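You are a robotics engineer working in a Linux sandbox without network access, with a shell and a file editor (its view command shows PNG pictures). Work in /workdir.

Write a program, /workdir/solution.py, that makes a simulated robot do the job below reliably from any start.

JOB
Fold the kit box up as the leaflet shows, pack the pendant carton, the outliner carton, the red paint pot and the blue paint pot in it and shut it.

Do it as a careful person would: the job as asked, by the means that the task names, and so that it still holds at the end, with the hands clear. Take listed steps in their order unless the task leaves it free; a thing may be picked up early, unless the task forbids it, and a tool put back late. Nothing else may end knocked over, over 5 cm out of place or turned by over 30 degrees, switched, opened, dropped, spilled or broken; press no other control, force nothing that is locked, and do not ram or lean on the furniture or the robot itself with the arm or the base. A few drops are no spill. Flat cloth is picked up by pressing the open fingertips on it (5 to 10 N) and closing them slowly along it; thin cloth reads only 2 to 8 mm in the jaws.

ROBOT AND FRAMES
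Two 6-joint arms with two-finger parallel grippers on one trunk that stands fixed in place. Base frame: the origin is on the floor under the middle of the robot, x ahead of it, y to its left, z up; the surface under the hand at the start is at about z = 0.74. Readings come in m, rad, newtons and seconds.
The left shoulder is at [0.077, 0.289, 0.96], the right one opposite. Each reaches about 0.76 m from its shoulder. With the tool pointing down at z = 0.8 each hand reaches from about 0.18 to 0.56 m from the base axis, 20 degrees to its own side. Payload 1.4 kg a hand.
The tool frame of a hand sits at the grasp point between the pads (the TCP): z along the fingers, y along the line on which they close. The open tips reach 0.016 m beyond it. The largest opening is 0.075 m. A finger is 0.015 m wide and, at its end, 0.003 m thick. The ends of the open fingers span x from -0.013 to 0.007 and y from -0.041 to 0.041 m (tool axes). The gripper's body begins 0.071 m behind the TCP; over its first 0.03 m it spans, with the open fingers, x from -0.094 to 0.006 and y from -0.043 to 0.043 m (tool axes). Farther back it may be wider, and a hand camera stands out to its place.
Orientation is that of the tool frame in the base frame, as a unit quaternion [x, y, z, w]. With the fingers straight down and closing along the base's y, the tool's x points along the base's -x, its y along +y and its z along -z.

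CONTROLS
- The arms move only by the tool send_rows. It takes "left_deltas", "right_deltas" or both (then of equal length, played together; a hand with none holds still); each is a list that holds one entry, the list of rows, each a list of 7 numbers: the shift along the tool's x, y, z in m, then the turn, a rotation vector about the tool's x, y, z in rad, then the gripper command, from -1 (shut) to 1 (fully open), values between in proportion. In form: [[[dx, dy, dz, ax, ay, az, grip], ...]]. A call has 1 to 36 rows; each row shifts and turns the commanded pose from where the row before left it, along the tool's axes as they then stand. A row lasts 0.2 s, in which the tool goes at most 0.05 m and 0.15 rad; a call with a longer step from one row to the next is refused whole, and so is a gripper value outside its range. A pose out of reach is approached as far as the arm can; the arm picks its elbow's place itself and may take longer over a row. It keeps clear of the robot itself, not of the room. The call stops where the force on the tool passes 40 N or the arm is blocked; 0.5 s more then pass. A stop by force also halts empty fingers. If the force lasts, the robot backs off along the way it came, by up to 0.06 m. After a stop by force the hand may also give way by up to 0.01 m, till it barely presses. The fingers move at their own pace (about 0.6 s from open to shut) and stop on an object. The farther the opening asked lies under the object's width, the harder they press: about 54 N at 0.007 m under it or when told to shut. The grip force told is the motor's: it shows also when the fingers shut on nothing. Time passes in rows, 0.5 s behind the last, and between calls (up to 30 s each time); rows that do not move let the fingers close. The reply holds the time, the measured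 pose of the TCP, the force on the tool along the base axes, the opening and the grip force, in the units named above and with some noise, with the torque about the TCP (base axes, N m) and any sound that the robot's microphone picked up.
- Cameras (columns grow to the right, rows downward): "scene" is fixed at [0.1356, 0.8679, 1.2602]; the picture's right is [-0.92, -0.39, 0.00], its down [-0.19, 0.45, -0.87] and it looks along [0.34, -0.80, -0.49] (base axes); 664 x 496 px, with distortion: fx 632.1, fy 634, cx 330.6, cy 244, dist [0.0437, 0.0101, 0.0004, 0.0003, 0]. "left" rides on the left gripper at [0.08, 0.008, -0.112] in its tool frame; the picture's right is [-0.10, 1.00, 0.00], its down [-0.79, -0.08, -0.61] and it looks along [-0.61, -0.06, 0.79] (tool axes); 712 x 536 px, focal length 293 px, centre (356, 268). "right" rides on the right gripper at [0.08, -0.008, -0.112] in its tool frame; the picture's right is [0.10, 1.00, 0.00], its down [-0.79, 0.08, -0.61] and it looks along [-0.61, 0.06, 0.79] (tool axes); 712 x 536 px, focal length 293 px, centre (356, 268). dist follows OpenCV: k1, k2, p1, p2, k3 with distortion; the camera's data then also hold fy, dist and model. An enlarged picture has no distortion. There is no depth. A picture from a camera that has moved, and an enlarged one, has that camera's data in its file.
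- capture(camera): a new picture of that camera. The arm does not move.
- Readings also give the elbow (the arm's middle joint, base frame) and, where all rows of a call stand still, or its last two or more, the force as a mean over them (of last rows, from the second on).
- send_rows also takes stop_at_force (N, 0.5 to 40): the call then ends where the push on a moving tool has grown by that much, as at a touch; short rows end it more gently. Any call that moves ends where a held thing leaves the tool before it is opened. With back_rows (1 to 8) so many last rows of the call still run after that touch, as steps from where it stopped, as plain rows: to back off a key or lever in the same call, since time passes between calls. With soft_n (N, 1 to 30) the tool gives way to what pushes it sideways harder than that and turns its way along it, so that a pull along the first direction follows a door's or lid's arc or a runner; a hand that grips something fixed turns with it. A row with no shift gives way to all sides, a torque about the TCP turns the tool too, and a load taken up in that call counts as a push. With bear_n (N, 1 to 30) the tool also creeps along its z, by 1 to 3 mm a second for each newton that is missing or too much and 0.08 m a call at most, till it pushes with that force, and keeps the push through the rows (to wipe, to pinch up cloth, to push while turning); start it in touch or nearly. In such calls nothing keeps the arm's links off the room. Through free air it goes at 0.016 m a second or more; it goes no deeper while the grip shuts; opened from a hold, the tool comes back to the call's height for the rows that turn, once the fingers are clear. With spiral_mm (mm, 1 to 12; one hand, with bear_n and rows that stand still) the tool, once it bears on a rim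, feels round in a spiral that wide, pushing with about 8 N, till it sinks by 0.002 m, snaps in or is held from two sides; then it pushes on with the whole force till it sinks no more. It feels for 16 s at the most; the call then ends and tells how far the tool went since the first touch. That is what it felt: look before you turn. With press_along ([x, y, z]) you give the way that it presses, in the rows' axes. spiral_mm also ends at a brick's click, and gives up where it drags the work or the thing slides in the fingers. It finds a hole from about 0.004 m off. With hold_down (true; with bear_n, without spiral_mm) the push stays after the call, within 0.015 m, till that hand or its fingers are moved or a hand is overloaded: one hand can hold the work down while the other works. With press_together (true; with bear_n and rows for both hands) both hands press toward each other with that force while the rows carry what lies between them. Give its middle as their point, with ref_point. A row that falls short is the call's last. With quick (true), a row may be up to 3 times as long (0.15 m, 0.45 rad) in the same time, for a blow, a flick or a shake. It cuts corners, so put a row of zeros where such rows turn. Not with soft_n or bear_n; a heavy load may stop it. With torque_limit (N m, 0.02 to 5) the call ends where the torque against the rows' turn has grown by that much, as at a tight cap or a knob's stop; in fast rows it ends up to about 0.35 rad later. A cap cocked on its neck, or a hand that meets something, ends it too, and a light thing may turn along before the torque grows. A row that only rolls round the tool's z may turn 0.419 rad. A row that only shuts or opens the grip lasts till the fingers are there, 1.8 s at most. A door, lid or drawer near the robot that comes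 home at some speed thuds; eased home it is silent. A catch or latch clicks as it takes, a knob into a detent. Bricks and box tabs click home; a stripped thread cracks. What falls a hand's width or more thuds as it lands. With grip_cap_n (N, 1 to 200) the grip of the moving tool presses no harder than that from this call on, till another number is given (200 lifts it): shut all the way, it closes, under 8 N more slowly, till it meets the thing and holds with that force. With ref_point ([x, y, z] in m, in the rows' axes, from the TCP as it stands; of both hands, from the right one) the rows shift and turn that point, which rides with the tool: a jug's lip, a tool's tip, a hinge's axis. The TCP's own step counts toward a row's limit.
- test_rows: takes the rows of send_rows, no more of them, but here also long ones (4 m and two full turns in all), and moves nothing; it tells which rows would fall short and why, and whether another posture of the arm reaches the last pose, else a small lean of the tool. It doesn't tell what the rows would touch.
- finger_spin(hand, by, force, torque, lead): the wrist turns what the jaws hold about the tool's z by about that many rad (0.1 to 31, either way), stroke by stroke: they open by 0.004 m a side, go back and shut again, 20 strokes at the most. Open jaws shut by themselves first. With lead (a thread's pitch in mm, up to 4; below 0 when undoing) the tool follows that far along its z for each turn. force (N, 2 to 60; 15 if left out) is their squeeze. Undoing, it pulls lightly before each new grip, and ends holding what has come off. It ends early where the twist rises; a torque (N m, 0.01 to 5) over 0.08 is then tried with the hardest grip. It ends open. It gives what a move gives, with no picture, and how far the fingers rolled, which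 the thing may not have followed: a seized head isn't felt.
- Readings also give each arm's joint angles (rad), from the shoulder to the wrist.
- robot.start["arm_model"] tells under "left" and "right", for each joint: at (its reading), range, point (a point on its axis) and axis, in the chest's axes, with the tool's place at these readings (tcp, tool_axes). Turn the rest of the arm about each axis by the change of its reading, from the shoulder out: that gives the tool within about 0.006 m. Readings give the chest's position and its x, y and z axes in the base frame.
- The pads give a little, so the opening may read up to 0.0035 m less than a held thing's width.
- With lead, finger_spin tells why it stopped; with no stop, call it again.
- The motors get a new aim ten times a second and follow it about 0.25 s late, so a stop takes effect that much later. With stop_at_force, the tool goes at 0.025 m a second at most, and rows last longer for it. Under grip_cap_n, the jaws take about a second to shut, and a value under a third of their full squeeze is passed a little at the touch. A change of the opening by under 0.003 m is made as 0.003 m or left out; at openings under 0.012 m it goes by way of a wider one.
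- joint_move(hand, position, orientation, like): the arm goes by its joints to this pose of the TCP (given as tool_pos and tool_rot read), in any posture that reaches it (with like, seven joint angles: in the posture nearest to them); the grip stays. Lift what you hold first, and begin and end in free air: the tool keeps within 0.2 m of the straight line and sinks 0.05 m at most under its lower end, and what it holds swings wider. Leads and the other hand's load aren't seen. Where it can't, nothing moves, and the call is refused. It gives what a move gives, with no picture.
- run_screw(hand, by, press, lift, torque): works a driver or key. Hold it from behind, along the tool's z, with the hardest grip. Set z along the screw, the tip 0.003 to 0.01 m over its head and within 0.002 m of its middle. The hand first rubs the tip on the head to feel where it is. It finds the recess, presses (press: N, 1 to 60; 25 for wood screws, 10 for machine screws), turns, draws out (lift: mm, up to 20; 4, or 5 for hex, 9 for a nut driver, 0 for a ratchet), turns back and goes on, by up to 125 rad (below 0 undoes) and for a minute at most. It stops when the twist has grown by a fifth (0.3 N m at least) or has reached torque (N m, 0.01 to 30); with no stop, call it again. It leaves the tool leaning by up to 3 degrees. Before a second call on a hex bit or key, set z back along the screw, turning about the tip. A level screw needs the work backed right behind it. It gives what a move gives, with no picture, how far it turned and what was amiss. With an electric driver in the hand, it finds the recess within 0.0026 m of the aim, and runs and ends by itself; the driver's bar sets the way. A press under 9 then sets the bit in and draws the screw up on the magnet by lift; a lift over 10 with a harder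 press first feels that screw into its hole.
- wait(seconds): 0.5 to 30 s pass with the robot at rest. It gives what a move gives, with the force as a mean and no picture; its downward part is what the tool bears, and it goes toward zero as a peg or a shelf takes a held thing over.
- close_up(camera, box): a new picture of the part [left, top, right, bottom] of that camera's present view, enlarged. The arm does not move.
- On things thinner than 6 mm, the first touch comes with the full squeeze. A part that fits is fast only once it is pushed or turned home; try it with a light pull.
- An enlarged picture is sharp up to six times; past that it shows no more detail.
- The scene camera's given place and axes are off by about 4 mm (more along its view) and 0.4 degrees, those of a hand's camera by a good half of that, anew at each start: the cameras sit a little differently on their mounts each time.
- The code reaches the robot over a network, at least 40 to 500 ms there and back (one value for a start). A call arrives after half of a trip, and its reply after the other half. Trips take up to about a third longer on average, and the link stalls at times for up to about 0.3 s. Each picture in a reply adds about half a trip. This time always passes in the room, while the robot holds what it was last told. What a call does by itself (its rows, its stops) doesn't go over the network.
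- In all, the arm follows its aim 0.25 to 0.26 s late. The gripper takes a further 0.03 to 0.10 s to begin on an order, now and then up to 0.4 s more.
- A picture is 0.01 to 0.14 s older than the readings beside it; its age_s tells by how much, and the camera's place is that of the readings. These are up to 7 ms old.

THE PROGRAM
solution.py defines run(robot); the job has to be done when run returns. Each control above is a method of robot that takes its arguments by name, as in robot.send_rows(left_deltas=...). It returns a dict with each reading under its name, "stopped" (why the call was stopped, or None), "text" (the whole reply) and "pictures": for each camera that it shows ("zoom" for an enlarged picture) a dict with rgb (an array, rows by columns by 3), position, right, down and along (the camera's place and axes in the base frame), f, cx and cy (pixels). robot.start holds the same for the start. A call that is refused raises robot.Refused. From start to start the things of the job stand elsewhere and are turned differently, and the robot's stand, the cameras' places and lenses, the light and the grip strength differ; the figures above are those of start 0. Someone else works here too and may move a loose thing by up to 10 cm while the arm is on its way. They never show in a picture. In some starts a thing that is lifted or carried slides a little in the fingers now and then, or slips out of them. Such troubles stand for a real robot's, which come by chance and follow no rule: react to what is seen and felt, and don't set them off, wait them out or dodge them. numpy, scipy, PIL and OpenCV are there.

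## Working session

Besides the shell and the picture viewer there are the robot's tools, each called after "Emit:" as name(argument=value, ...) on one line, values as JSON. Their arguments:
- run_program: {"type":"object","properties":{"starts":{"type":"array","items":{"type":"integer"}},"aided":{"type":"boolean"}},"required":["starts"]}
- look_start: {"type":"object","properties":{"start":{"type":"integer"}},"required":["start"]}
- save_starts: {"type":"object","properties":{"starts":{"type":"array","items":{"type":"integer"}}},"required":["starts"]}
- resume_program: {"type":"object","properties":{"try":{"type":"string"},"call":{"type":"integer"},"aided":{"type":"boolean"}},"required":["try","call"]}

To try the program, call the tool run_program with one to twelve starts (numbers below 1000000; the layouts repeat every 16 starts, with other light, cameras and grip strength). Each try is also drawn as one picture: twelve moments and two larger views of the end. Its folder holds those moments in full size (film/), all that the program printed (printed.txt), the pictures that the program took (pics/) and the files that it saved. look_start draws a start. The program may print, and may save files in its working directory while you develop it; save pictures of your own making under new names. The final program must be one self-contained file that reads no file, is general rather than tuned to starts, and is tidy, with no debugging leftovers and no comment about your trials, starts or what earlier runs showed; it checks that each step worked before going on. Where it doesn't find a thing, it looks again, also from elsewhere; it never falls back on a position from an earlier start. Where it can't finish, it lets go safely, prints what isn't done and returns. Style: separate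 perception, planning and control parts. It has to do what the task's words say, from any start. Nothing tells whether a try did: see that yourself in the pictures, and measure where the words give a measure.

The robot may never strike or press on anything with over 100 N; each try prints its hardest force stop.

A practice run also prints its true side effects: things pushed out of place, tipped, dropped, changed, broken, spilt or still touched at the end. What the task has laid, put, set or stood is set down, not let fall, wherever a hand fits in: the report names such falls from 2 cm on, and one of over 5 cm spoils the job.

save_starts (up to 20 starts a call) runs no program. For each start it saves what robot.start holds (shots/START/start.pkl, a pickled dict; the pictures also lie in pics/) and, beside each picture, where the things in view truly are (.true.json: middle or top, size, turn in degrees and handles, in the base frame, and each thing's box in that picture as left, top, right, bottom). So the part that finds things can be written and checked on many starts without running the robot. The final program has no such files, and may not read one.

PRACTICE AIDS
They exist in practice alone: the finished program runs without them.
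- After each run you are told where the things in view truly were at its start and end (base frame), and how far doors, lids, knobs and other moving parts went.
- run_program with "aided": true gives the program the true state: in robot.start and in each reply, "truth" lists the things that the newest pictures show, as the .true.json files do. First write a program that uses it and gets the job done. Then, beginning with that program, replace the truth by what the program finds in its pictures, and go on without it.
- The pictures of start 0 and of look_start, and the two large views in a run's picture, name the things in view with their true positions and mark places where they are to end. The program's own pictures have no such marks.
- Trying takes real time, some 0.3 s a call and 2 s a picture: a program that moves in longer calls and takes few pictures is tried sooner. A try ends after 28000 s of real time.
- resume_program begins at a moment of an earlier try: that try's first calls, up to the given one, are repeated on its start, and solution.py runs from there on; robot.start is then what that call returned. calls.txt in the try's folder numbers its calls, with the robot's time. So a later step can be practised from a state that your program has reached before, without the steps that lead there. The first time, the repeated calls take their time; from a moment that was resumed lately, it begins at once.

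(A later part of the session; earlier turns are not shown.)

View /workdir/runs/002_start1/pics/001_zoom.png

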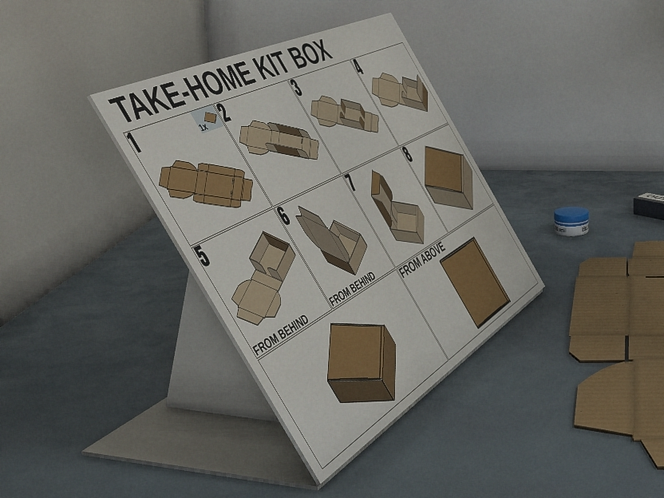

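View /workdir/runs/002_start1/pics/003_zoom.png

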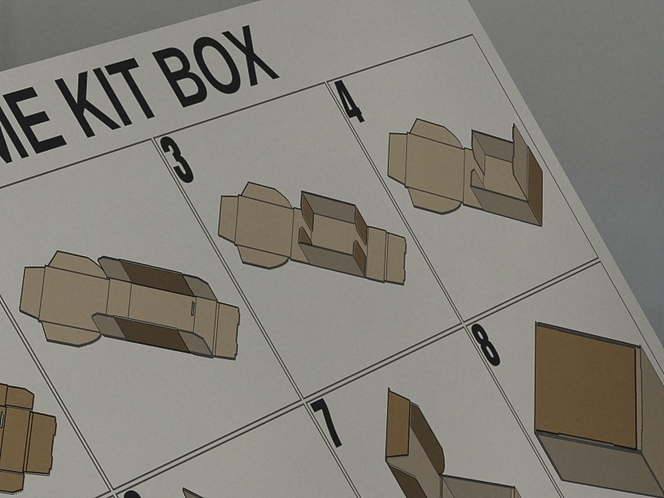

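View /workdir/runs/002_start1/film.png

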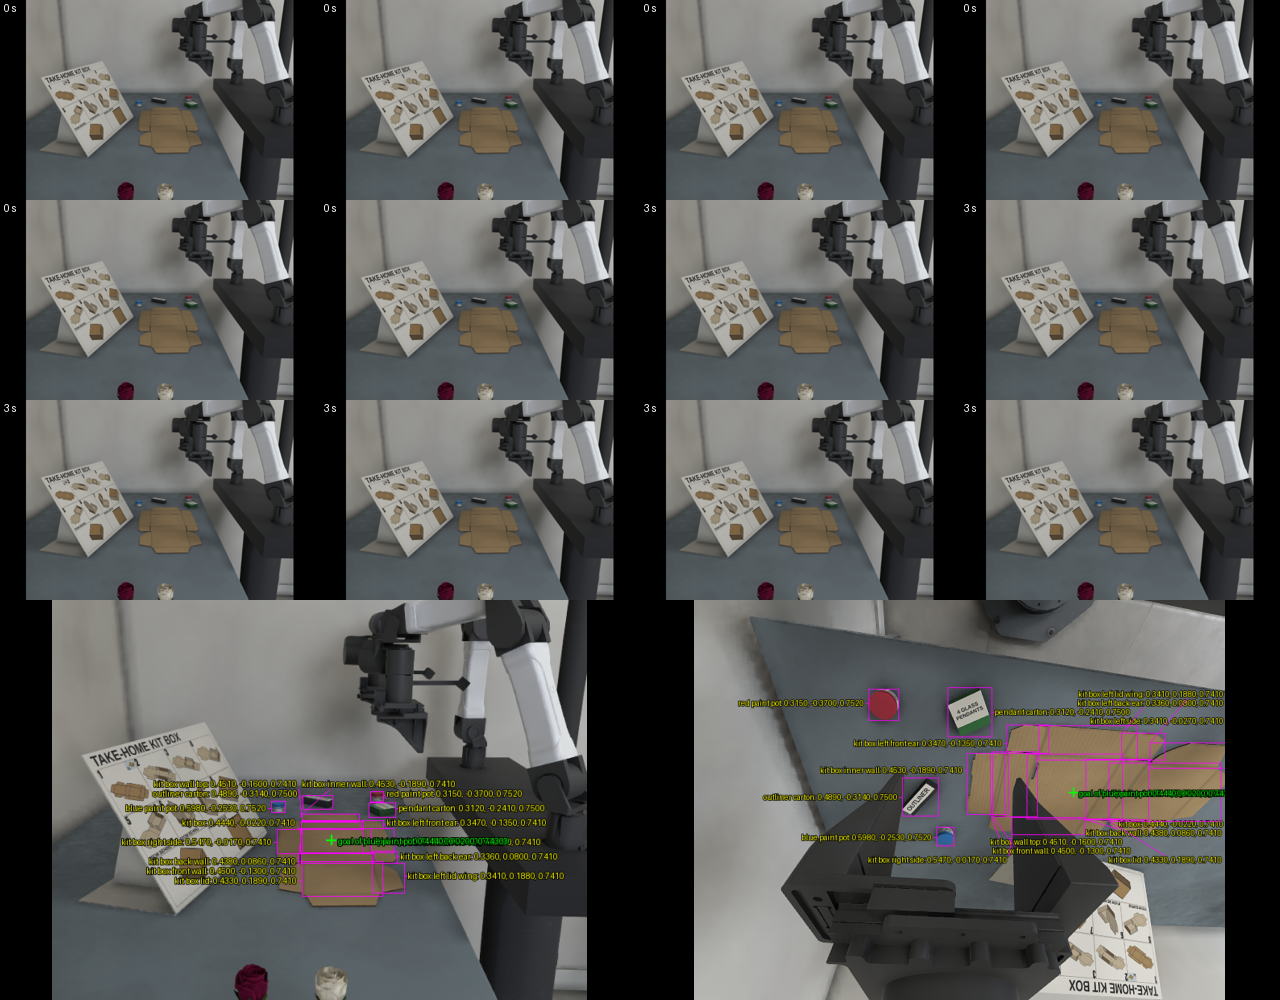

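```bash
cd /workdir; cat > solution.py <<'E'
import numpy as np
from PIL import Image
def run(robot):
    for b in ([0,150,110,233],[100,130,210,213],[180,120,290,203],[20,200,130,283],[110,180,220,263],[190,160,300,243],[60,240,200,345],[170,200,310,305],[60,240,420,450]):
        r=robot.close_up(camera='scene',box=b)
E
python3 -c "
from PIL import Image
Image.open('shots/7/pics/000_scene.png').resize((1328,992)).save('/tmp/m.png')"
```

```text
(no output)
```

Emit:
run_program(starts=[7])

```text
start 7: the program ran to its end; ended at 3 s after 9 calls; force stops 0; side effects: none; picture: runs/003_start7/film.png
truly, at the start (base frame, m): kit box middle [0.458, 0.154, 0.741], turned 0.0 degrees; pendant carton middle [0.467, -0.142, 0.75], turned -23.0 degrees; kit box inside top [0.458, 0.156, 0.743], turned 0.0 degrees; outliner carton middle [0.403, -0.282, 0.75], turned -3.0 degrees; red paint pot middle [0.269, 0.054, 0.752], turned 173.0 degrees; blue paint pot middle [0.321, -0.14, 0.752], turned -171.0 degrees; kit box left side middle [0.355, 0.154, 0.741], turned to -0.0 degrees (shut 90.0, open 0.0); kit box left front ear middle [0.355, 0.047, 0.741], turned to -0.0 degrees (shut 90.0, open 0.0); kit box left back ear middle [0.355, 0.262, 0.741], turned to 0.0 degrees (shut 90.0, open 0.0); kit box front wall middle [0.458, 0.046, 0.741], turned to -0.0 degrees (shut 90.0, open 0.0); kit box wall top middle [0.458, 0.016, 0.741], turned to -0.0 degrees (shut 90.0, open 0.0); kit box inner wall middle [0.458, -0.013, 0.741], turned to -0.0 degrees (shut 90.0, open 0.0); kit box back wall middle [0.458, 0.262, 0.741], turned to -0.0 degrees (shut 90.0, open 0.0); kit box left lid wing middle [0.366, 0.369, 0.741], turned to 0.0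 degrees (shut 90.0, open 0.0); kit box right side middle [0.561, 0.154, 0.741], turned to -0.0 degrees (shut 90.0, open 0.0); kit box right front ear middle [0.561, 0.047, 0.741], turned to -0.0 degrees (shut 90.0, open 0.0)
truly, at the end (base frame, m): kit box middle [0.458, 0.154, 0.741], turned 0.0 degrees; pendant carton middle [0.467, -0.142, 0.75], turned -23.0 degrees; kit box inside top [0.458, 0.156, 0.743], turned 0.0 degrees; outliner carton middle [0.403, -0.282, 0.75], turned -3.0 degrees; red paint pot middle [0.269, 0.054, 0.752], turned 173.0 degrees; blue paint pot middle [0.321, -0.14, 0.752], turned -171.0 degrees; kit box left side middle [0.355, 0.154, 0.741], turned to -0.0 degrees (shut 90.0, open 0.0); kit box left front ear middle [0.355, 0.047, 0.741], turned to -0.0 degrees (shut 90.0, open 0.0); kit box left back ear middle [0.355, 0.262, 0.741], turned to 0.0 degrees (shut 90.0, open 0.0); kit box front wall middle [0.458, 0.046, 0.741], turned to -0.0 degrees (shut 90.0, open 0.0); kit box wall top middle [0.458, 0.016, 0.741], turned to -0.0 degrees (shut 90.0, open 0.0); kit box inner wall middle [0.458, -0.013, 0.741], turned to -0.0 degrees (shut 90.0, open 0.0); kit box back wall middle [0.458, 0.262, 0.741], turned to -0.0 degrees (shut 90.0, open 0.0); kit box left lid wing middle [0.366, 0.369, 0.741], turned to 0.0 degrees (shut 90.0, open 0.0); kit box right side middle [0.561, 0.154, 0.741], turned to -0.0 degrees (shut 90.0, open 0.0); kit box right front ear middle [0.561, 0.047, 0.741], turned to -0.0 degrees (shut 90.0, open 0.0)
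truly, parts that move: kit box left side turns from 90 (shut) to 0 (open) degrees: -0 at the start, -0 to -0 on the way, -0 at the end; kit box left front ear turns from 90 (shut) to 0 (open) degrees: -0 at the start, -0 to -0 on the way, -0 at the end; kit box left back ear turns from 90 (shut) to 0 (open) degrees: 0 at the start, 0 to 0 on the way, 0 at the end; kit box front wall turns from 90 (shut) to 0 (open) degrees: -0 at the start, -0 to -0 on the way, -0 at the end; kit box wall top turns from 90 (shut) to 0 (open) degrees: -0 at the start, -0 to -0 on the way, -0 at the end; kit box inner wall turns from 90 (shut) to 0 (open) degrees: -0 at the start, -0 to -0 on the way, -0 at the end; kit box back wall turns from 90 (shut) to 0 (open) degrees: -0 at the start, -0 to -0 on the way, -0 at the end; kit box left lid wing turns from 90 (shut) to 0 (open) degrees: 0 at the start, 0 to 0 on the way, 0 at the end
```

```bash
cd /workdir; cat > mont.py <<'E'
import sys,glob
from PIL import Image, ImageDraw
def mont(files,cols,w,out='/tmp/m.png'):
    ims=[Image.open(f).convert('RGB') for f in files]
    h=int(w*0.75)
    rows=(len(ims)+cols-1)//cols
    M=Image.new('RGB',(w*cols,h*rows))
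    for i,im in enumerate(ims):
        im=im.resize((w,h),Image.LANCZOS)
        ImageDraw.Draw(im).text((3,3),'/'.join(files[i].split('/')[-1:]),fill=(255,255,0))
        M.paste(im,((i%cols)*w,(i//cols)*h))
    M.save(out)
if __name__=='__main__':
    mont(sys.argv[3:],int(sys.argv[1]),int(sys.argv[2]))
E
python3 mont.py 3 620 runs/003_start7/pics/00[1-9]_zoom.png
```

```text
(no output)
```

View /tmp/m.png

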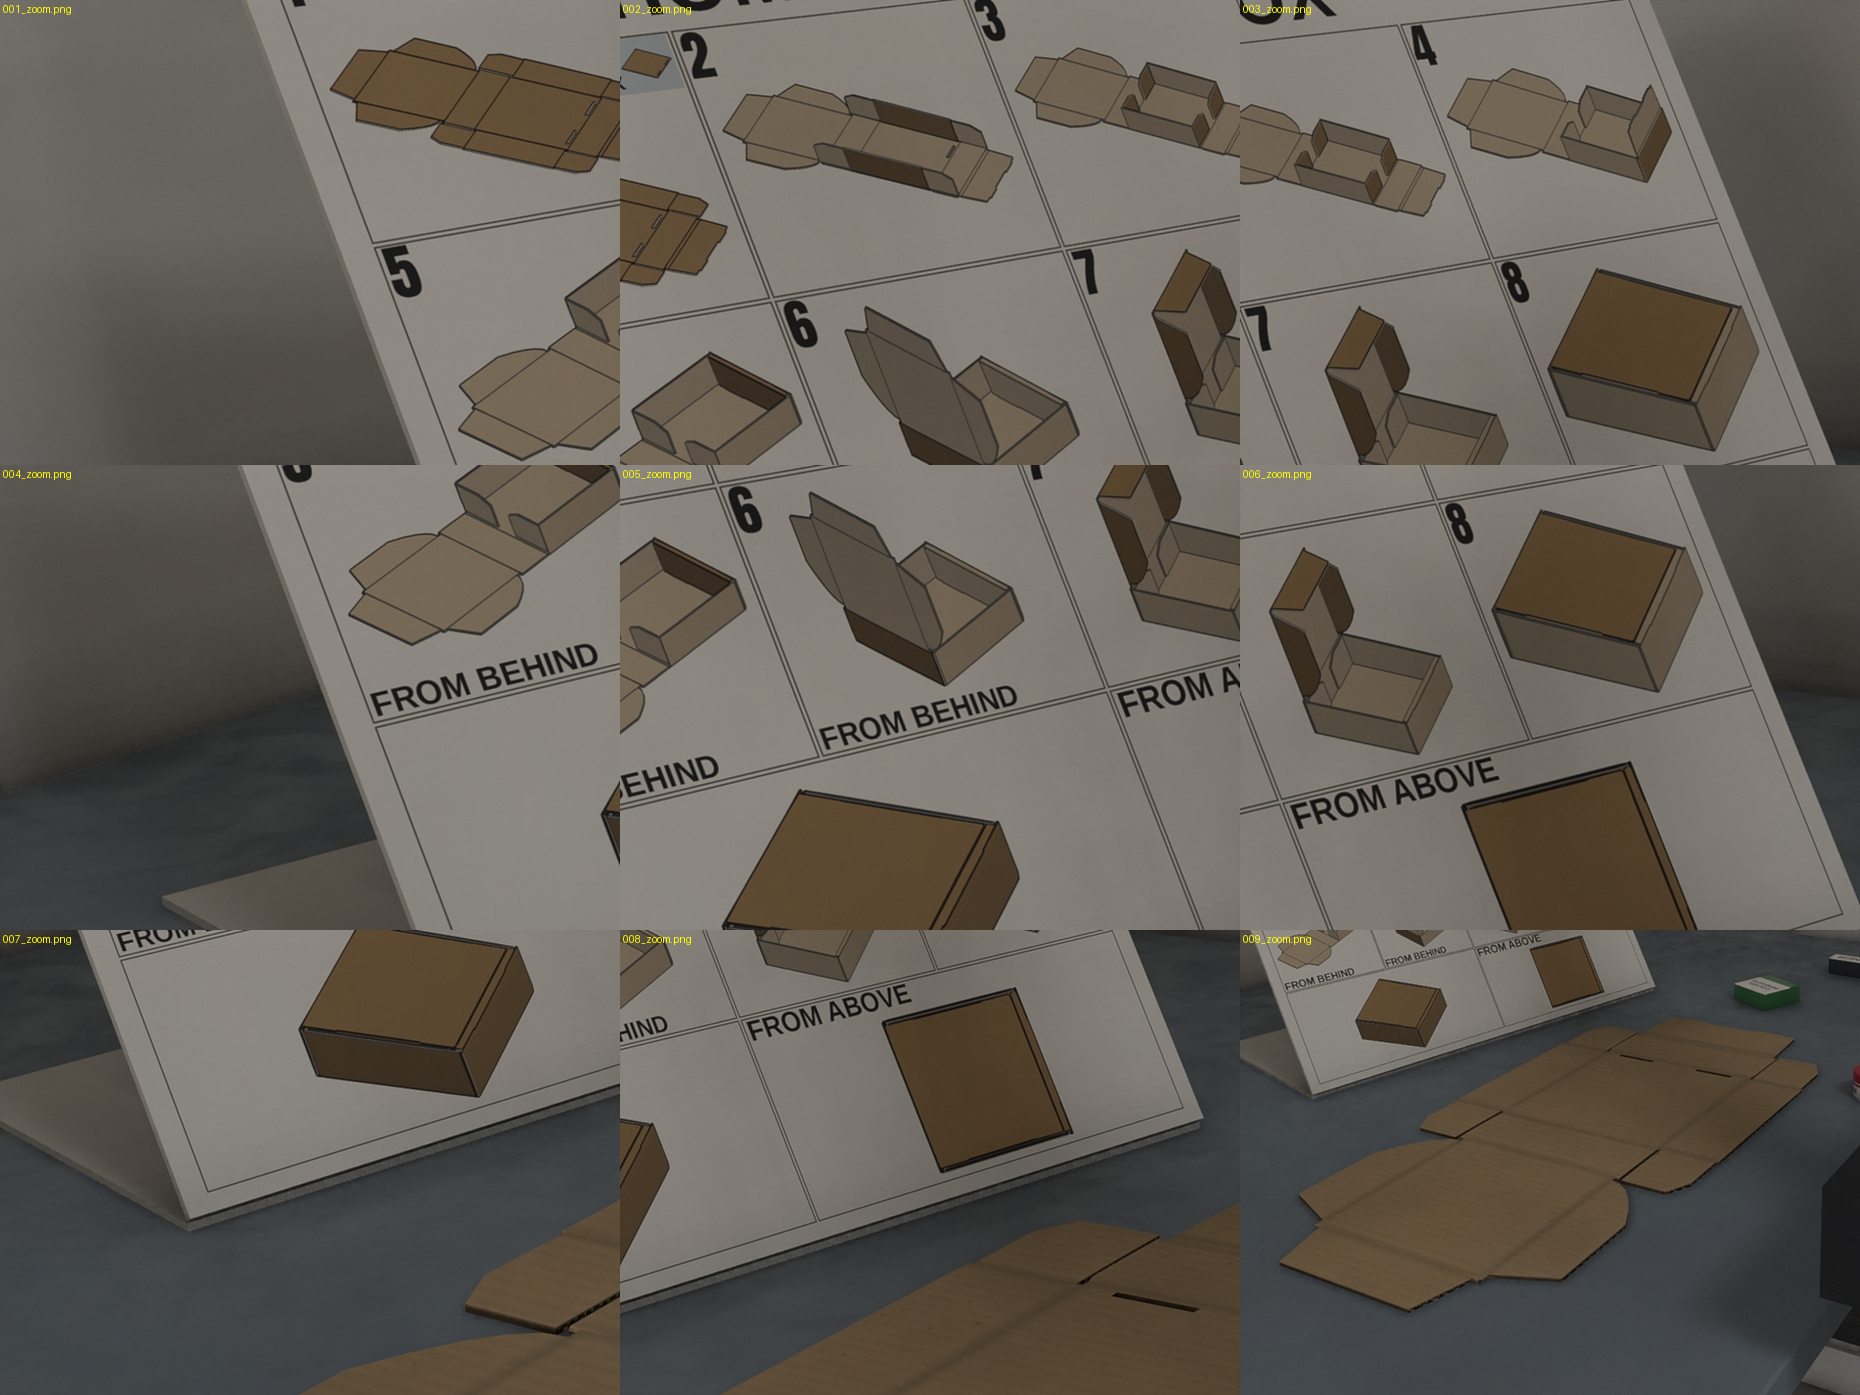

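```bash
cd /workdir; python3 -c "
import pkgutil
print(sorted(m.name for m in pkgutil.iter_modules() if 'site-packages' in str(getattr(m.module_finder,'path',''))))"
python3 -c "
import json,numpy as np,pickle
from collections import defaultdict
D=defaultdict(list)
for s in range(16):
    th={}
    for c in ['scene','left','right']:
        for t in json.load(open(f'shots/{s}/pics/000_{c}.true.json'))['things']:
            th[t['name']]=t
    c=np.array(th['kit box']['centre']);
    # yaw from far parts
    P=[]
    for n in ['kit box inner wall','kit box lid','kit box lid flap','kit box back wall','kit box front wall']:
        if n in th: P.append(np.array(th[n]['centre'])[:2])
    P=np.array(P+[c[:2]]);u=np.linalg.svd(P-P.mean(0))[2][0]
    a0=np.radians(th['kit box']['yaw']);
    if u@[-np.sin(a0),np.cos(a0)]<0:u=-u
    a=np.arctan2(-u[0],u[1])
    R=np.array([[np.cos(a),-np.sin(a),0],[np.sin(a),np.cos(a),0],[0,0,1]])
    for n,t in th.items():
        if 'moves' in t:
            D[n+' c'].append(R.T@(t['centre']-c));D[n+' piv'].append(R.T@(t['pivot']-c));D[n+' ax'].append(R.T@t['axis']/1000)
            if 'handles' in t: D[n+' h'].append(R.T@(t['handles'][0]-c))
    d=pickle.load(open(f'shots/{s}/start.pkl','rb'))
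    print(s,d['chest position'],d['left_tool_pos'],d['right_tool_pos'],d['arm_model']['left']['point'][0],d['pictures']['scene']['position'],d['pictures']['left']['f'],d['pictures']['left']['rgb'].shape,d['pictures']['scene']['rgb'].shape,[k for k in d['pictures']['left'] if k not in('rgb','position','right','down','along','f','cx','cy')])
for k in sorted(D): print(k,len(D[k]),np.round(np.mean(D[k],0)*1000,1))
"

```

```text
['OpenGL', 'PIL', 'absl', 'etils', 'fsspec', 'glfw', 'importlib_resources', 'mujoco', 'numpy', 'scipy', 'typing_extensions', 'zipp']
0 [0.0001, -0.0, 0.9599] [0.3121, 0.1121, 0.9512] [0.3088, -0.1313, 0.9831] [0.06, 0.3, -0.0409] [0.1356 0.8679 1.2602] 293.3 (536, 712, 3) (496, 664, 3) ['age_s']
1 [0.0001, -0.0001, 0.9599] [0.2723, 0.0198, 0.9819] [0.2887, -0.2684, 0.9902] [0.06, 0.3, -0.0409] [0.4553 1.1648 1.174 ] 293.3 (536, 712, 3) (496, 664, 3) ['age_s']
2 [0.0003, 0.0, 0.9597] [0.2698, -0.0155, 0.9535] [0.3255, -0.4065, 0.9868] [0.06, 0.3, -0.0409] [-0.0494  0.8168  1.1651] 293.3 (536, 712, 3) (496, 664, 3) ['age_s']
3 [-0.0001, -0.0002, 0.96] [0.2714, 0.0335, 0.953] [0.306, -0.2474, 0.9944] [0.06, 0.3, -0.0409] [-0.0609  1.0706  1.3367] 293.3 (536, 712, 3) (496, 664, 3) ['age_s']
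4 [0.0, 0.0001, 0.9598] [0.2993, 0.1516, 1.0117] [0.2479, -0.1122, 1.019] [0.06, 0.3, -0.0409] [0.1977 0.0781 1.7435] 293.3 (536, 712, 3) (496, 664, 3) ['age_s']
5 [0.0, 0.0, 0.96] [0.265, 0.0583, 0.9899] [0.3341, -0.2094, 0.9515] [0.06, 0.3, -0.0409] [-0.0572  0.8479  1.0919] 293.3 (536, 712, 3) (496, 664, 3) ['age_s']
6 [-0.0001, -0.0001, 0.96] [0.2713, 0.0389, 0.9517] [0.3161, -0.2358, 0.9504] [0.06, 0.3, -0.0409] [-0.194   0.9827  1.3898] 293.3 (536, 712, 3) (496, 664, 3) ['age_s']
7 [-0.0001, 0.0001, 0.9599] [0.3061, 0.1286, 0.9521] [0.3095, -0.1199, 0.9529] [0.06, 0.3, -0.0409] [-0.0164  0.8789  1.1128] 293.3 (536, 712, 3) (496, 664, 3) ['age_s']
8 [0.0001, 0.0001, 0.96] [0.273, -0.0087, 0.9535] [0.3207, -0.2973, 0.99] [0.06, 0.3, -0.0409] [-0.0367  0.6577  1.1261] 293.3 (536, 712, 3) (496, 664, 3) ['age_s']
9 [-0.0002, -0.0, 0.9601] [0.2724, 0.016, 0.9538] [0.3037, -0.2981, 0.9509] [0.06, 0.3, -0.0409] [0.2622 0.8261 1.1757] 293.3 (536, 712, 3) (496, 664, 3) ['age_s']
10 [0.0001, 0.0002, 0.96] [0.3149, 0.2406, 1.0014] [0.2663, -0.0568, 0.9519] [0.06, 0.3, -0.0409] [0.0163 0.0136 1.4851] 293.3 (536, 712, 3) (496, 664, 3) ['age_s']
11 [-0.0002, 0.0, 0.9599] [0.2807, 0.1813, 1.015] [0.2735, -0.4447, 0.9482] [0.06, 0.3, -0.0409] [ 0.2539 -0.3726  2.1395] 293.3 (536, 712, 3) (496, 664, 3) ['age_s']
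12 [-0.0, 0.0, 0.9599] [0.2602, 0.0813, 0.9913] [0.2927, -0.1601, 0.997] [0.06, 0.3, -0.0409] [-0.0516  0.9336  1.0837] 293.3 (536, 712, 3) (496, 664, 3) ['age_s']
13 [0.0001, -0.0, 0.96] [0.2733, 0.0026, 0.9537] [0.3301, -0.4433, 0.952] [0.06, 0.3, -0.0409] [-0.068   0.6395  1.0562] 293.3 (536, 712, 3) (496, 664, 3) ['age_s']
14 [-0.0001, -0.0002, 0.9601] [0.2712, 0.0401, 0.9518] [0.3433, -0.2889, 0.9504] [0.06, 0.3, -0.0409] [0.3429 0.9536 1.1525] 293.3 (536, 712, 3) (496, 664, 3) ['age_s']
15 [-0.0, 0.0002, 0.9602] [0.2722, 0.0184, 0.9534] [0.3555, -0.3088, 0.9513] [0.06, 0.3, -0.0409] [0.3116 0.8568 1.2011] 293.3 (536, 712, 3) (496, 664, 3) ['age_s']
kit box back wall ax 16 [ 1. -0.  0.]
kit box back wall c 16 [-1.000e-01  1.082e+02  0.000e+00]
kit box back wall piv 16 [ 0.  81.6  0. ]
kit box front wall ax 15 [-1. -0.  0.]
kit box front wall c 15 [  -0.  -108.2    0. ]
kit box front wall piv 15 [  0.  -81.5   0. ]
kit box inner wall ax 14 [-1.  0.  0.]
kit box inner wall c 14 [   0.  -167.5    0. ]
kit box inner wall h 14 [-1.000e-01 -1.856e+02  0.000e+00]
kit box inner wall piv 14 [-1.000e-01 -1.413e+02  0.000e+00]
kit box left back ear ax 16 [ 1. -0.  0.]
kit box left back ear c 16 [-102.9  107.6    0. ]
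kit box left back ear h 16 [-92.6 130.2   0. ]
kit box left back ear piv 16 [-103.6   78.3    0. ]
kit box left front ear ax 15 [-1. -0.  0.]
kit box left front ear c 15 [-103.1 -107.5    0. ]
kit box left front ear h 15 [ -92.5 -130.2    0. ]
kit box left front ear piv 15 [-103.8  -78.1    0. ]
kit box left lid wing ax 9 [0. 1. 0.]
kit box left lid wing c 9 [-92.1 214.8   0. ]
kit box left lid wing h 9 [-109.1  227.3    0. ]
kit box left lid wing piv 9 [-72.1 211.5   0. ]
kit box left side ax 16 [0. 1. 0.]
kit box left side c 16 [-103.2    0.2    0. ]
kit box left side piv 16 [-76.6   0.2   0. ]
kit box lid ax 7 [ 1. -0.  0.]
kit box lid c 7 [-1.000e-01  2.112e+02  0.000e+00]
kit box lid flap ax 3 [1. 0. 0.]
kit box lid flap c 3 [1.000e-01 3.096e+02 0.000e+00]
kit box lid flap h 3 [-3.000e-01  3.245e+02  0.000e+00]
kit box lid flap piv 3 [  0.3 287.9   0. ]
kit box lid piv 7 [-1.000e-01  1.346e+02  0.000e+00]
kit box right back ear ax 11 [1. 0. 0.]
kit box right back ear c 11 [103.  107.7   0. ]
kit box right back ear h 11 [ 98.9 130.3   0. ]
kit box right back ear piv 11 [103.7  78.2   0. ]
kit box right front ear ax 10 [-1.  0.  0.]
kit box right front ear c 10 [ 102.8 -107.4    0. ]
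kit box right front ear h 10 [  98.8 -130.1    0. ]
kit box right front ear piv 10 [103.8 -78.2   0. ]
kit box right lid wing ax 2 [-0. -1.  0.]
kit box right lid wing c 2 [ 92.1 214.8   0. ]
kit box right lid wing h 2 [109.1 227.1   0. ]
kit box right lid wing piv 2 [ 71.9 211.1   0. ]
kit box right side ax 14 [-0. -1.  0.]
kit box right side c 14 [ 1.031e+02 -1.000e-01  0.000e+00]
kit box right side piv 14 [76.5 -0.1  0. ]
kit box wall top ax 12 [-1.  0.  0.]
kit box wall top c 12 [  -0.2 -138.2    0. ]
kit box wall top piv 12 [  -0.  -134.5    0. ]
```

```bash
cd /workdir; cat > solution.py <<'E'
import numpy as np, time
from scipy.spatial.transform import Rotation as Rot
def show(tag,r,h='left'):
    print(tag,r['time_s'],r[h+'_tool_pos'],r[h+'_tool_rot'],r[h+'_contact_force'],r[h+'_opening'],r['stopped'],list(r.get('pictures',{}).keys()))
def run(robot):
    print([m for m in dir(robot) if not m.startswith('_')])
    show('start',robot.start)
    z=[0,0,0,0,0,0,1]
    r=robot.send_rows(left_deltas=[[z,z]]);show('zero',r);print(r['text']);print(r.keys())
    for i in range(3):
        r=robot.send_rows(left_deltas=[[z,z]]);show('zero',r)
    for k in range(2):
        for d in ([-.02,0,0],[0,.02,0],[0,0,.02],[.02,0,0],[0,-.02,0],[0,0,-.02]):
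            r=robot.send_rows(left_deltas=[[d+[0,0,0,1]]*5]);show(str(d),r)
    for i in range(6):
        r=robot.send_rows(left_deltas=[[[-.001,0,0,0,0,0,1]]]);show('x+1',r)
    for i in range(6):
        r=robot.send_rows(left_deltas=[[[.001,0,0,0,0,0,1]]]);show('x-1',r)
    for i in range(6):
        r=robot.send_rows(left_deltas=[[[0,0,-.002,0,0,0,1]]]);show('z+2',r)
    for i in range(6):
        r=robot.send_rows(left_deltas=[[[0,0,.002,0,0,0,1]]]);show('z-2',r)
    r=robot.test_rows(left_deltas=[[[-.2,0,0,0,0,0,1],[-.2,0,0,0,0,0,1],[-.2,0,0,0,0,0,1]]]);print(r)
    r=robot.wait(seconds=1);show('wait',r)
    r=robot.capture(camera='left');print(r.keys(),r['text'])
E
```

```text
(no output)
```

Emit:
run_program(starts=[7], aided=true)

```text
start 7: the program ran to its end; ended at 48 s after 43 calls; force stops 0; side effects: none; picture: runs/004_start7/film.png
truly, at the start (base frame, m): kit box middle [0.458, 0.154, 0.741], turned 0.0 degrees; pendant carton middle [0.467, -0.142, 0.75], turned -23.0 degrees; kit box inside top [0.458, 0.156, 0.743], turned 0.0 degrees; outliner carton middle [0.403, -0.282, 0.75], turned -3.0 degrees; red paint pot middle [0.269, 0.054, 0.752], turned 173.0 degrees; blue paint pot middle [0.321, -0.14, 0.752], turned -171.0 degrees; kit box left side middle [0.355, 0.154, 0.741], turned to -0.0 degrees (shut 90.0, open 0.0); kit box left front ear middle [0.355, 0.047, 0.741], turned to -0.0 degrees (shut 90.0, open 0.0); kit box left back ear middle [0.355, 0.262, 0.741], turned to 0.0 degrees (shut 90.0, open 0.0); kit box front wall middle [0.458, 0.046, 0.741], turned to -0.0 degrees (shut 90.0, open 0.0); kit box wall top middle [0.458, 0.016, 0.741], turned to -0.0 degrees (shut 90.0, open 0.0);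 kit box inner wall middle [0.458, -0.013, 0.741], turned to -0.0 degrees (shut 90.0, open 0.0); kit box back wall middle [0.458, 0.262, 0.741], turned to -0.0 degrees (shut 90.0, open 0.0); kit box left lid wing middle [0.366, 0.369, 0.741], turned to 0.0 degrees (shut 90.0, open 0.0); kit box right side middle [0.561, 0.154, 0.741], turned to -0.0 degrees (shut 90.0, open 0.0); kit box right front ear middle [0.561, 0.047, 0.741], turned to -0.0 degrees (shut 90.0, open 0.0)
truly, at the end (base frame, m): kit box middle [0.458, 0.154, 0.741], turned 0.0 degrees; pendant carton middle [0.467, -0.142, 0.75], turned -23.0 degrees; kit box inside top [0.458, 0.156, 0.743], turned 0.0 degrees; outliner carton middle [0.403, -0.282, 0.75], turned -3.0 degrees; red paint pot middle [0.269, 0.054, 0.752], turned 173.0 degrees; blue paint pot middle [0.321, -0.14, 0.752], turned -171.0 degrees; kit box left side middle [0.355, 0.154, 0.741], turned to -0.0 degrees (shut 90.0, open 0.0); kit box left front ear middle [0.355, 0.047, 0.741], turned to -0.0 degrees (shut 90.0, open 0.0); kit box left back ear middle [0.355, 0.262, 0.741], turned to 0.0 degrees (shut 90.0, open 0.0); kit box front wall middle [0.458, 0.046, 0.741], turned to -0.0 degrees (shut 90.0, open 0.0); kit box wall top middle [0.458, 0.016, 0.741], turned to -0.0 degrees (shut 90.0, open 0.0); kit box inner wall middle [0.458, -0.013, 0.741], turned to -0.0 degrees (shut 90.0, open 0.0); kit box back wall middle [0.458, 0.262, 0.741], turned to -0.0 degrees (shut 90.0, open 0.0); kit box left lid wing middle [0.366, 0.369, 0.741], turned to 0.0 degrees (shut 90.0, open 0.0); kit box right side middle [0.561, 0.154, 0.741], turned to -0.0 degrees (shut 90.0, open 0.0); kit box right front ear middle [0.561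, 0.047, 0.741], turned to -0.0 degrees (shut 90.0, open 0.0)
truly, parts that move: kit box left side turns from 90 (shut) to 0 (open) degrees: -0 at the start, -0 to -0 on the way, -0 at the end; kit box left front ear turns from 90 (shut) to 0 (open) degrees: -0 at the start, -0 to -0 on the way, -0 at the end; kit box left back ear turns from 90 (shut) to 0 (open) degrees: 0 at the start, 0 to 0 on the way, 0 at the end; kit box front wall turns from 90 (shut) to 0 (open) degrees: -0 at the start, -0 to -0 on the way, -0 at the end; kit box wall top turns from 90 (shut) to 0 (open) degrees: -0 at the start, -0 to -0 on the way, -0 at the end; kit box inner wall turns from 90 (shut) to 0 (open) degrees: -0 at the start, -0 to -0 on the way, -0 at the end; kit box back wall turns from 90 (shut) to 0 (open) degrees: -0 at the start, -0 to -0 on the way, -0 at the end; kit box left lid wing turns from 90 (shut) to 0 (open) degrees: 0 at the start, 0 to 0 on the way, 0 at the end
.0, 'tilt': 0, 'foot_top_z': [0.74, 0.76]}, {'name': 'red paint pot', 'centre': [0.269, 0.054, 0.752], 'size': [0.039, 0.039, 0.024], 'yaw': 173.0, 'tilt': 0, 'foot_top_z': [0.74, 0.764]}, {'name': 'blue paint pot', 'centre': [0.321, -0.14, 0.752], 'size': [0.039, 0.039, 0.024], 'yaw': -171.0, 'tilt': 0, 'foot_top_z': [0.74, 0.764]}, {'name': 'kit box left side', 'centre': [0.355, 0.154, 0.741], 'moves': 'turns', 'axis': [0.0, 1.0, 0.0], 'pivot': [0.382, 0.154, 0.741], 'now': -0.0, 'shut_open': [90.0, 0.0]}, {'name': 'kit box left front ear', 'centre': [0.355, 0.047, 0.741], 'handles': [[0.366, 0.024, 0.741]], 'moves': 'turns', 'axis': [-1.0, 0.0, 0.0], 'pivot': [0.355, 0.076, 0.741], 'now': -0.0, 'shut_open': [90.0, 0.0]}, {'name': 'kit box left back ear', 'centre': [0.355, 0.262, 0.741], 'handles':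 [[0.366, 0.284, 0.741]], 'moves': 'turns', 'axis': [1.0, 0.0, 0.0], 'pivot': [0.355, 0.232, 0.741], 'now': 0.0, 'shut_open': [90.0, 0.0]}, {'name': 'kit box front wall', 'centre': [0.458, 0.046, 0.741], 'moves': 'turns', 'axis': [-1.0, 0.0, 0.0], 'pivot': [0.458, 0.073, 0.741], 'now': -0.0, 'shut_open': [90.0, 0.0]}, {'name': 'kit box wall top', 'centre': [0.458, 0.016, 0.741], 'moves': 'turns', 'axis': [-1.0, 0.0, 0.0], 'pivot': [0.458, 0.02, 0.741], 'now': -0.0, 'shut_open': [90.0, 0.0]}, {'name': 'kit box inner wall', 'centre': [0.458, -0.013, 0.741], 'handles': [[0.458, -0.031, 0.741]], 'moves': 'turns', 'axis': [-1.0, 0.0, 0.0], 'pivot': [0.458, 0.013, 0.741], 'now': -0.0, 'shut_open': [90.0, 0.0]}, {'name': 'kit box back wall', 'centre': [0.458, 0.262, 0.741], 'moves': 'turns', 'axis': [1.0, 0.0, 0.0], 'pivot': [0.458, 0.236, 0.741], 'now': -0.0, 'shut_open': [90.0, 0.0]}, {'name': 'kit box left lid wing', 'centre': [0.366, 0.369, 0.741], 'handles': [[0.349, 0.381, 0.741]], 'moves': 'turns', 'axis': [0.0, 1.0, 0.0], 'pivot': [0.386, 0.366, 0.741], 'now': 0.0, 'shut_open': [90.0, 0.0]}, {'name': 'kit box right side', 'centre': [0.561, 0.154, 0.741], 'moves': 'turns', 'axis': [0.0, -1.0, 0.0], 'pivot': [0.535, 0.154, 0.741], 'now': -0.0, 'shut_open': [90.0, 0.0]}, {'name': 'kit box right front ear', 'centre': [0.561, 0.047, 0.741], 'handles': [[0.557, 0.024, 0.741]], 'moves': 'turns', 'axis': [-1.0, 0.0, 0.0], 'pivot': [0.562, 0.076, 0.741], 'now': -0.0, 'shut_open': [90.0, 0.0]}], 'pictures': {}}
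wait 48.1 [0.3073, 0.1285, 0.951] [0.006, 1.0, -0.003, -0.006] [5.0, -3.7, 1.9] 0.075 None []
dict_keys(['stopped', 'text', 'taken', 'truth', 'pictures']) taken
```

```bash
cd /workdir; cat runs/004*/printed.txt | cut -c1-700; ls runs/004*/pics
```

```text
['Refused', 'start']
start 0.0 [0.3061, 0.1286, 0.9521] [0.004, 1.0, -0.005, -0.001] [0.1, -0.5, -0.7] 0.075 None ['scene', 'right', 'left']
zero 1.1 [0.3061, 0.1286, 0.9521] [0.004, 1.0, -0.005, -0.001] [-0.2, 0.3, -0.1] 0.075 None []
time_s: 1.1
left_tool_pos: [0.3061, 0.1286, 0.9521]
left_tool_rot: [0.004, 1.0, -0.005, -0.001]
left_contact_force: [-0.2, 0.3, -0.1]
left_mean force: [-0.03, -0.29, -0.06]
left_wrist_torque: [-0.05, 0.02, 0.01]
left_opening: 0.075
left_gripper_force: 0.0
left_joint angles: [0.531, 0.25, 0.0, 1.655, 1.234, 1.56, 0.522]
left_elbow: [0.1331, 0.257, 1.2159]
right_tool_pos: [0.3094, -0.1198, 0.9529]
right_tool_rot: [-0.007, 1.0, 0.006, 0.0]
right_contact_force: [-0.6, 0.0, 0.0]
right_mean force: [-0.37, -0.12, 0.09]
right_wrist_torque: [0.03, 0.0, 0.0]
right_opening: 0.075
right_gripper_force: 0.1
right_joint angles: [0.548, 0.274, 0.0, 1.62, 1.241, 1.562, 0.534]
right_elbow: [0.1379, -0.2519, 1.2139]
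left joints allow a turn about the tool's z of: [2.618, -1.571]
chest position: [-0.0001, 0.0001, 0.9599]
chest axes: [[1.0, 0.0, 0.0], [0.0, 1.0, 0.0], [0.0, 0.0, 1.0]]
dict_keys(['stopped', 'text', 'time_s', 'left_tool_pos', 'left_tool_rot', 'left_contact_force', 'left_mean force', 'left_wrist_torque', 'left_opening', 'left_gripper_force', 'left_joint angles', 'left_elbow', 'right_tool_pos', 'right_tool_rot', 'right_contact_force', 'right_mean force', 'right_wrist_torque', 'right_opening', 'right_gripper_force', 'right_joint angles', 'right_elbow', "left joints allow a turn about the tool's z of", 'chest position', 'chest axes', 'truth', 'pictures'])
zero 2.1 [0.3061, 0.1286, 0.9521] [0.004, 1.0, -0.005, -0.001] [1.2, -0.4, 0.0] 0.075 None []
zero 3.2 [0.3061, 0.1286, 0.9521] [0.004, 1.0, -0.005, -0.001] [-0.1, -0.5, 0.0] 0.075 None []
zero 4.3 [0.3061, 0.1286, 0.9521] [0.004, 1.0, -0.005, -0.001] [-0.4, 0.0, -0.6] 0.075 None []
[-0.02, 0, 0] 6.2 [0.4032, 0.1249, 0.9546] [0.002, 1.0, -0.007, 0.006] [-9.0, 4.5, -3.8] 0.075 None []
[0, 0.02, 0] 8.0 [0.4072, 0.2264, 0.9461] [-0.005, 1.0, 0.0, -0.013] [8.5, -0.2, 1.6] 0.075 None []
[0, 0, 0.02] 9.7 [0.406, 0.228, 0.8606] [0.001, 1.0, -0.002, -0.001] [0.6, 0.2, 1.9] 0.075 None []
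[0.02, 0, 0] 11.3 [0.306, 0.2304, 0.849] [0.008, 1.0, 0.0, -0.014] [4.6, -1.4, 0.1] 0.075 None []
[0, -0.02, 0] 13.0 [0.3055, 0.1311, 0.8525] [0.013, 1.0, -0.009, 0.006] [-5.5, 4.0, -0.1] 0.075 None []
[0, 0, -0.02] 14.7 [0.3088, 0.1289, 0.942] [0.005, 1.0, -0.004, -0.002] [-0.1, 0.3, -2.7] 0.075 None []
[-0.02, 0, 0] 16.4 [0.4058, 0.1245, 0.9543] [0.0, 1.0, -0.01, 0.011] [-7.7, 2.9, -3.2] 0.075 None []
[0, 0.02, 0] 18.1 [0.406, 0.2249, 0.9458] [-0.004, 1.0, 0.0, -0.013] [7.2, -1.3, 1.7] 0.075 None []
[0, 0, 0.02] 19.8 [0.4057, 0.2262, 0.8592] [0.003, 1.0, -0.002, -0.002] [-0.1, -1.6, 1.3] 0.075 None []
[0.02, 0, 0] 21.5 [0.305, 0.2297, 0.8489] [0.008, 1.0, 0.0, -0.013] [4.4, 0.5, -0.2] 0.075 None []
[0, -0.02, 0] 23.2 [0.3052, 0.13, 0.8525] [0.014, 1.0, -0.009, 0.005] [-5.3, 3.3, -1.2] 0.075 None []
[0, 0, -0.02] 24.9 [0.3098, 0.1281, 0.9404] [0.005, 1.0, -0.004, -0.002] [0.2, -0.2, -2.3] 0.075 None []
x+1 25.8 [0.3051, 0.1308, 0.9423] [0.005, 1.0, 0.001, -0.012] [-1.4, 0.9, -3.1] 0.075 None []
x+1 26.6 [0.3052, 0.1308, 0.9425] [0.005, 1.0, 0.001, -0.012] [-1.3, 0.8, -3.2] 0.075 None []
x+1 27.6 [0.3069, 0.1302, 0.9441] [0.004, 1.0, 0.0, -0.01] [-3.0, 1.0, -3.6] 0.075 None []
x+1 28.5 [0.3075, 0.1298, 0.9447] [0.004, 1.0, -0.001, -0.009] [-2.6, 0.7, -3.1] 0.075 None []
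x+1 29.3 [0.3082, 0.1296, 0.9459] [0.004, 1.0, -0.002, -0.007] [-2.7, 1.2, -2.5] 0.075 None []
x+1 30.2 [0.309, 0.1291, 0.9468] [0.004, 1.0, -0.002, -0.006] [-4.2, 1.6, -3.8] 0.075 None []
x-1 31.1 [0.3092, 0.1291, 0.947] [0.004, 1.0, -0.002, -0.006] [-1.5, 0.2, -2.8] 0.075 None []
x-1 32.0 [0.3092, 0.129, 0.9471] [0.004, 1.0, -0.002, -0.005] [-0.9, 1.6, -3.0] 0.075 None []
x-1 32.9 [0.3092, 0.1289, 0.9472] [0.004, 1.0, -0.002, -0.005] [-1.1, 0.3, -2.4] 0.075 None []
x-1 33.8 [0.3088, 0.1286, 0.9472] [0.005, 1.0, -0.002, -0.005] [1.7, -0.4, -2.5] 0.075 None []
x-1 34.7 [0.3087, 0.1285, 0.9473] [0.005, 1.0, -0.002, -0.005] [2.2, -1.6, 0.6] 0.075 None []
x-1 35.6 [0.3085, 0.1282, 0.9473] [0.006, 1.0, -0.003, -0.005] [2.9, -1.1, -0.5] 0.075 None []
z+2 36.5 [0.3077, 0.1286, 0.9475] [0.006, 1.0, -0.002, -0.007] [2.3, -1.0, -1.6] 0.075 None []
z+2 37.3 [0.3064, 0.1291, 0.948] [0.006, 1.0, 0.0, -0.01] [2.3, -0.3, -2.8] 0.075 None []
z+2 38.2 [0.3047, 0.1299, 0.9487] [0.006, 1.0, 0.001, -0.012] [0.7, -0.3, -2.4] 0.075 None []
z+2 39.1 [0.3036, 0.1307, 0.9493] [0.006, 1.0, 0.003, -0.015] [-0.7, 1.9, -3.2] 0.075 None []
z+2 40.0 [0.3042, 0.1306, 0.9512] [0.006, 1.0, 0.002, -0.014] [0.8, 1.2, -3.1] 0.075 None []
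z+2 40.9 [0.3038, 0.1308, 0.9532] [0.006, 1.0, 0.003, -0.014] [0.6, 0.5, -3.6] 0.075 None []
z-2 41.8 [0.3037, 0.1309, 0.9535] [0.006, 1.0, 0.003, -0.014] [1.8, -0.3, -2.9] 0.075 None []
z-2 42.7 [0.3039, 0.1308, 0.9536] [0.006, 1.0, 0.002, -0.014] [2.8, -0.9, -1.8] 0.075 None []
z-2 43.5 [0.3045, 0.1303, 0.9536] [0.006, 1.0, 0.002, -0.012] [3.3, -2.2, 0.2] 0.075 None []
z-2 44.4 [0.3057, 0.1294, 0.9533] [0.006, 1.0, 0.0, -0.01] [5.5, -2.7, 2.1] 0.075 None []
z-2 45.4 [0.3074, 0.1288, 0.9527] [0.006, 1.0, -0.002, -0.006] [5.4, -2.8, 1.9] 0.075 None []
z-2 46.2 [0.3079, 0.1283, 0.9519] [0.006, 1.0, -0.003, -0.005] [4.9, -1.8, 3.1] 0.075 None []
{'stopped': None, 'text': 'left hand would fall short: row 1, 2, 3 (row 1: joint 4 at its end (1 is at the shoulder); short by 0.062 m and 0.0 rad; no clear posture reaches the last pose from here)', 'left hand would fall short': 'row 1, 2, 3 (row 1: joint 4 at its end (1 is at the shoulder); short by 0.062 m and 0.0 rad; no clear posture reaches the last pose from here)', 'truth': [{'name': 'kit box', 'centre': [0.458, 0.154, 0.741], 'size': [0.153, 0.163, 0.003], 'yaw': 0.0, 'tilt': 0, 'foot_top_z': [0.74, 0.743]}, {'name': 'pendant carton', 'centre': [0.467, -0.142, 0.75], 'size': [0.052, 0.052, 0.02], 'yaw': -23.0, 'tilt': 0, 'foot_top_z': [0.74, 0.76]}, {'name': 'kit box inside', 'top':
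wait 48.1 [0.3073, 0.1285, 0.951] [0.006, 1.0, -0.003, -0.006] [5.0, -3.7, 1.9] 0.075 None []
dict_keys(['stopped', 'text', 'taken', 'truth', 'pictures']) taken
000_left.json
000_left.png
000_right.json
000_right.png
000_scene.json
000_scene.png
052_left.json
052_left.png
```

```bash
cd /workdir; cat > ortho.py <<'E'
import numpy as np, cv2, pickle, json
def proj(cam,P):
    d=P-np.array(cam['position'])
    x=d@np.array(cam['right']);y=d@np.array(cam['down']);z=d@np.array(cam['along'])
    ok=z>1e-3; z=np.where(ok,z,1)
    x=x/z;y=y/z
    if cam.get('dist') is not None:
        k1,k2,p1,p2,k3=cam['dist'];r2=x*x+y*y;ok&=r2<1
        f=1+k1*r2+k2*r2*r2+k3*r2**3
        x,y=x*f+2*p1*x*y+p2*(r2+2*x*x),y*f+p1*(r2+2*y*y)+2*p2*x*y
    return np.where(ok,cam['f']*x+cam['cx'],-99),np.where(ok,cam.get('fy',cam['f'])*y+cam['cy'],-99)
if __name__=='__main__':
    res=0.0028
    ys=np.arange(0.7,-0.65,-res);xs=np.arange(1.0,0.0,-res)
    Y,X=np.meshgrid(ys,xs)
    P=np.stack([X,Y,np.full_like(X,0.742)],-1)
    out=[]
    for s in range(16):
        d=pickle.load(open(f'shots/{s}/start.pkl','rb'))
        im=np.zeros(X.shape+(3,),np.uint8)
        best=np.zeros(X.shape)
        for c in ['scene','right','left']:
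            cam=d['pictures'][c]
            u,v=proj(cam,P)
            w=cv2.remap(cam['rgb'],u.astype('f'),v.astype('f'),cv2.INTER_LINEAR)
            ok=(u>0)&(v>0)&(u<cam['rgb'].shape[1]-1)&(v<cam['rgb'].shape[0]-1)
            if c!='scene': ok&=(v<235)|((v<350)&((u<100)|(u>600)|((u>285)&(u<425))))
            g=w.max(-1)>55
            if c!='scene': ok&=g
            im[ok]=w[ok]
        for x in np.arange(0.2,1.0,0.2): 
            r=int((1.0-x)/res);im[r,::4]=(255,255,0)
        for y in np.arange(-0.6,0.7,0.2):
            r=int((0.7-y)/res);im[::4,r]=(255,255,0) if abs(y)>0.01 else (255,0,0)
        cv2.putText(im,str(s),(5,25),0,1,(255,255,255),2)
        out.append(im)
    M=np.vstack([np.hstack(out[i*4:i*4+4]) for i in range(4)])
    cv2.imwrite('/tmp/m.png',M[...,::-1])
E
python3 ortho.py; for g in osmesa egl; do MUJOCO_GL=$g python3 -c "
import mujoco
print(mujoco.__version__)
m=mujoco.MjModel.from_xml_string('<mujoco><worldbody><geom size=\"1\"/></worldbody></mujoco>')
r=mujoco.Renderer(m);d=mujoco.MjData(m);mujoco.mj_forward(m,d);r.update_scene(d);print(r.render().shape)" 2>&1 | tail -2; done
```

```text
                                        ^^^^^^^^^^^^^^^^
AttributeError: 'NoneType' object has no attribute 'glGetError'
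                         ^^^^^^^^^^^^^^^^^^^^^^^^^^^^^^
AttributeError: 'NoneType' object has no attribute 'eglQueryString'
```

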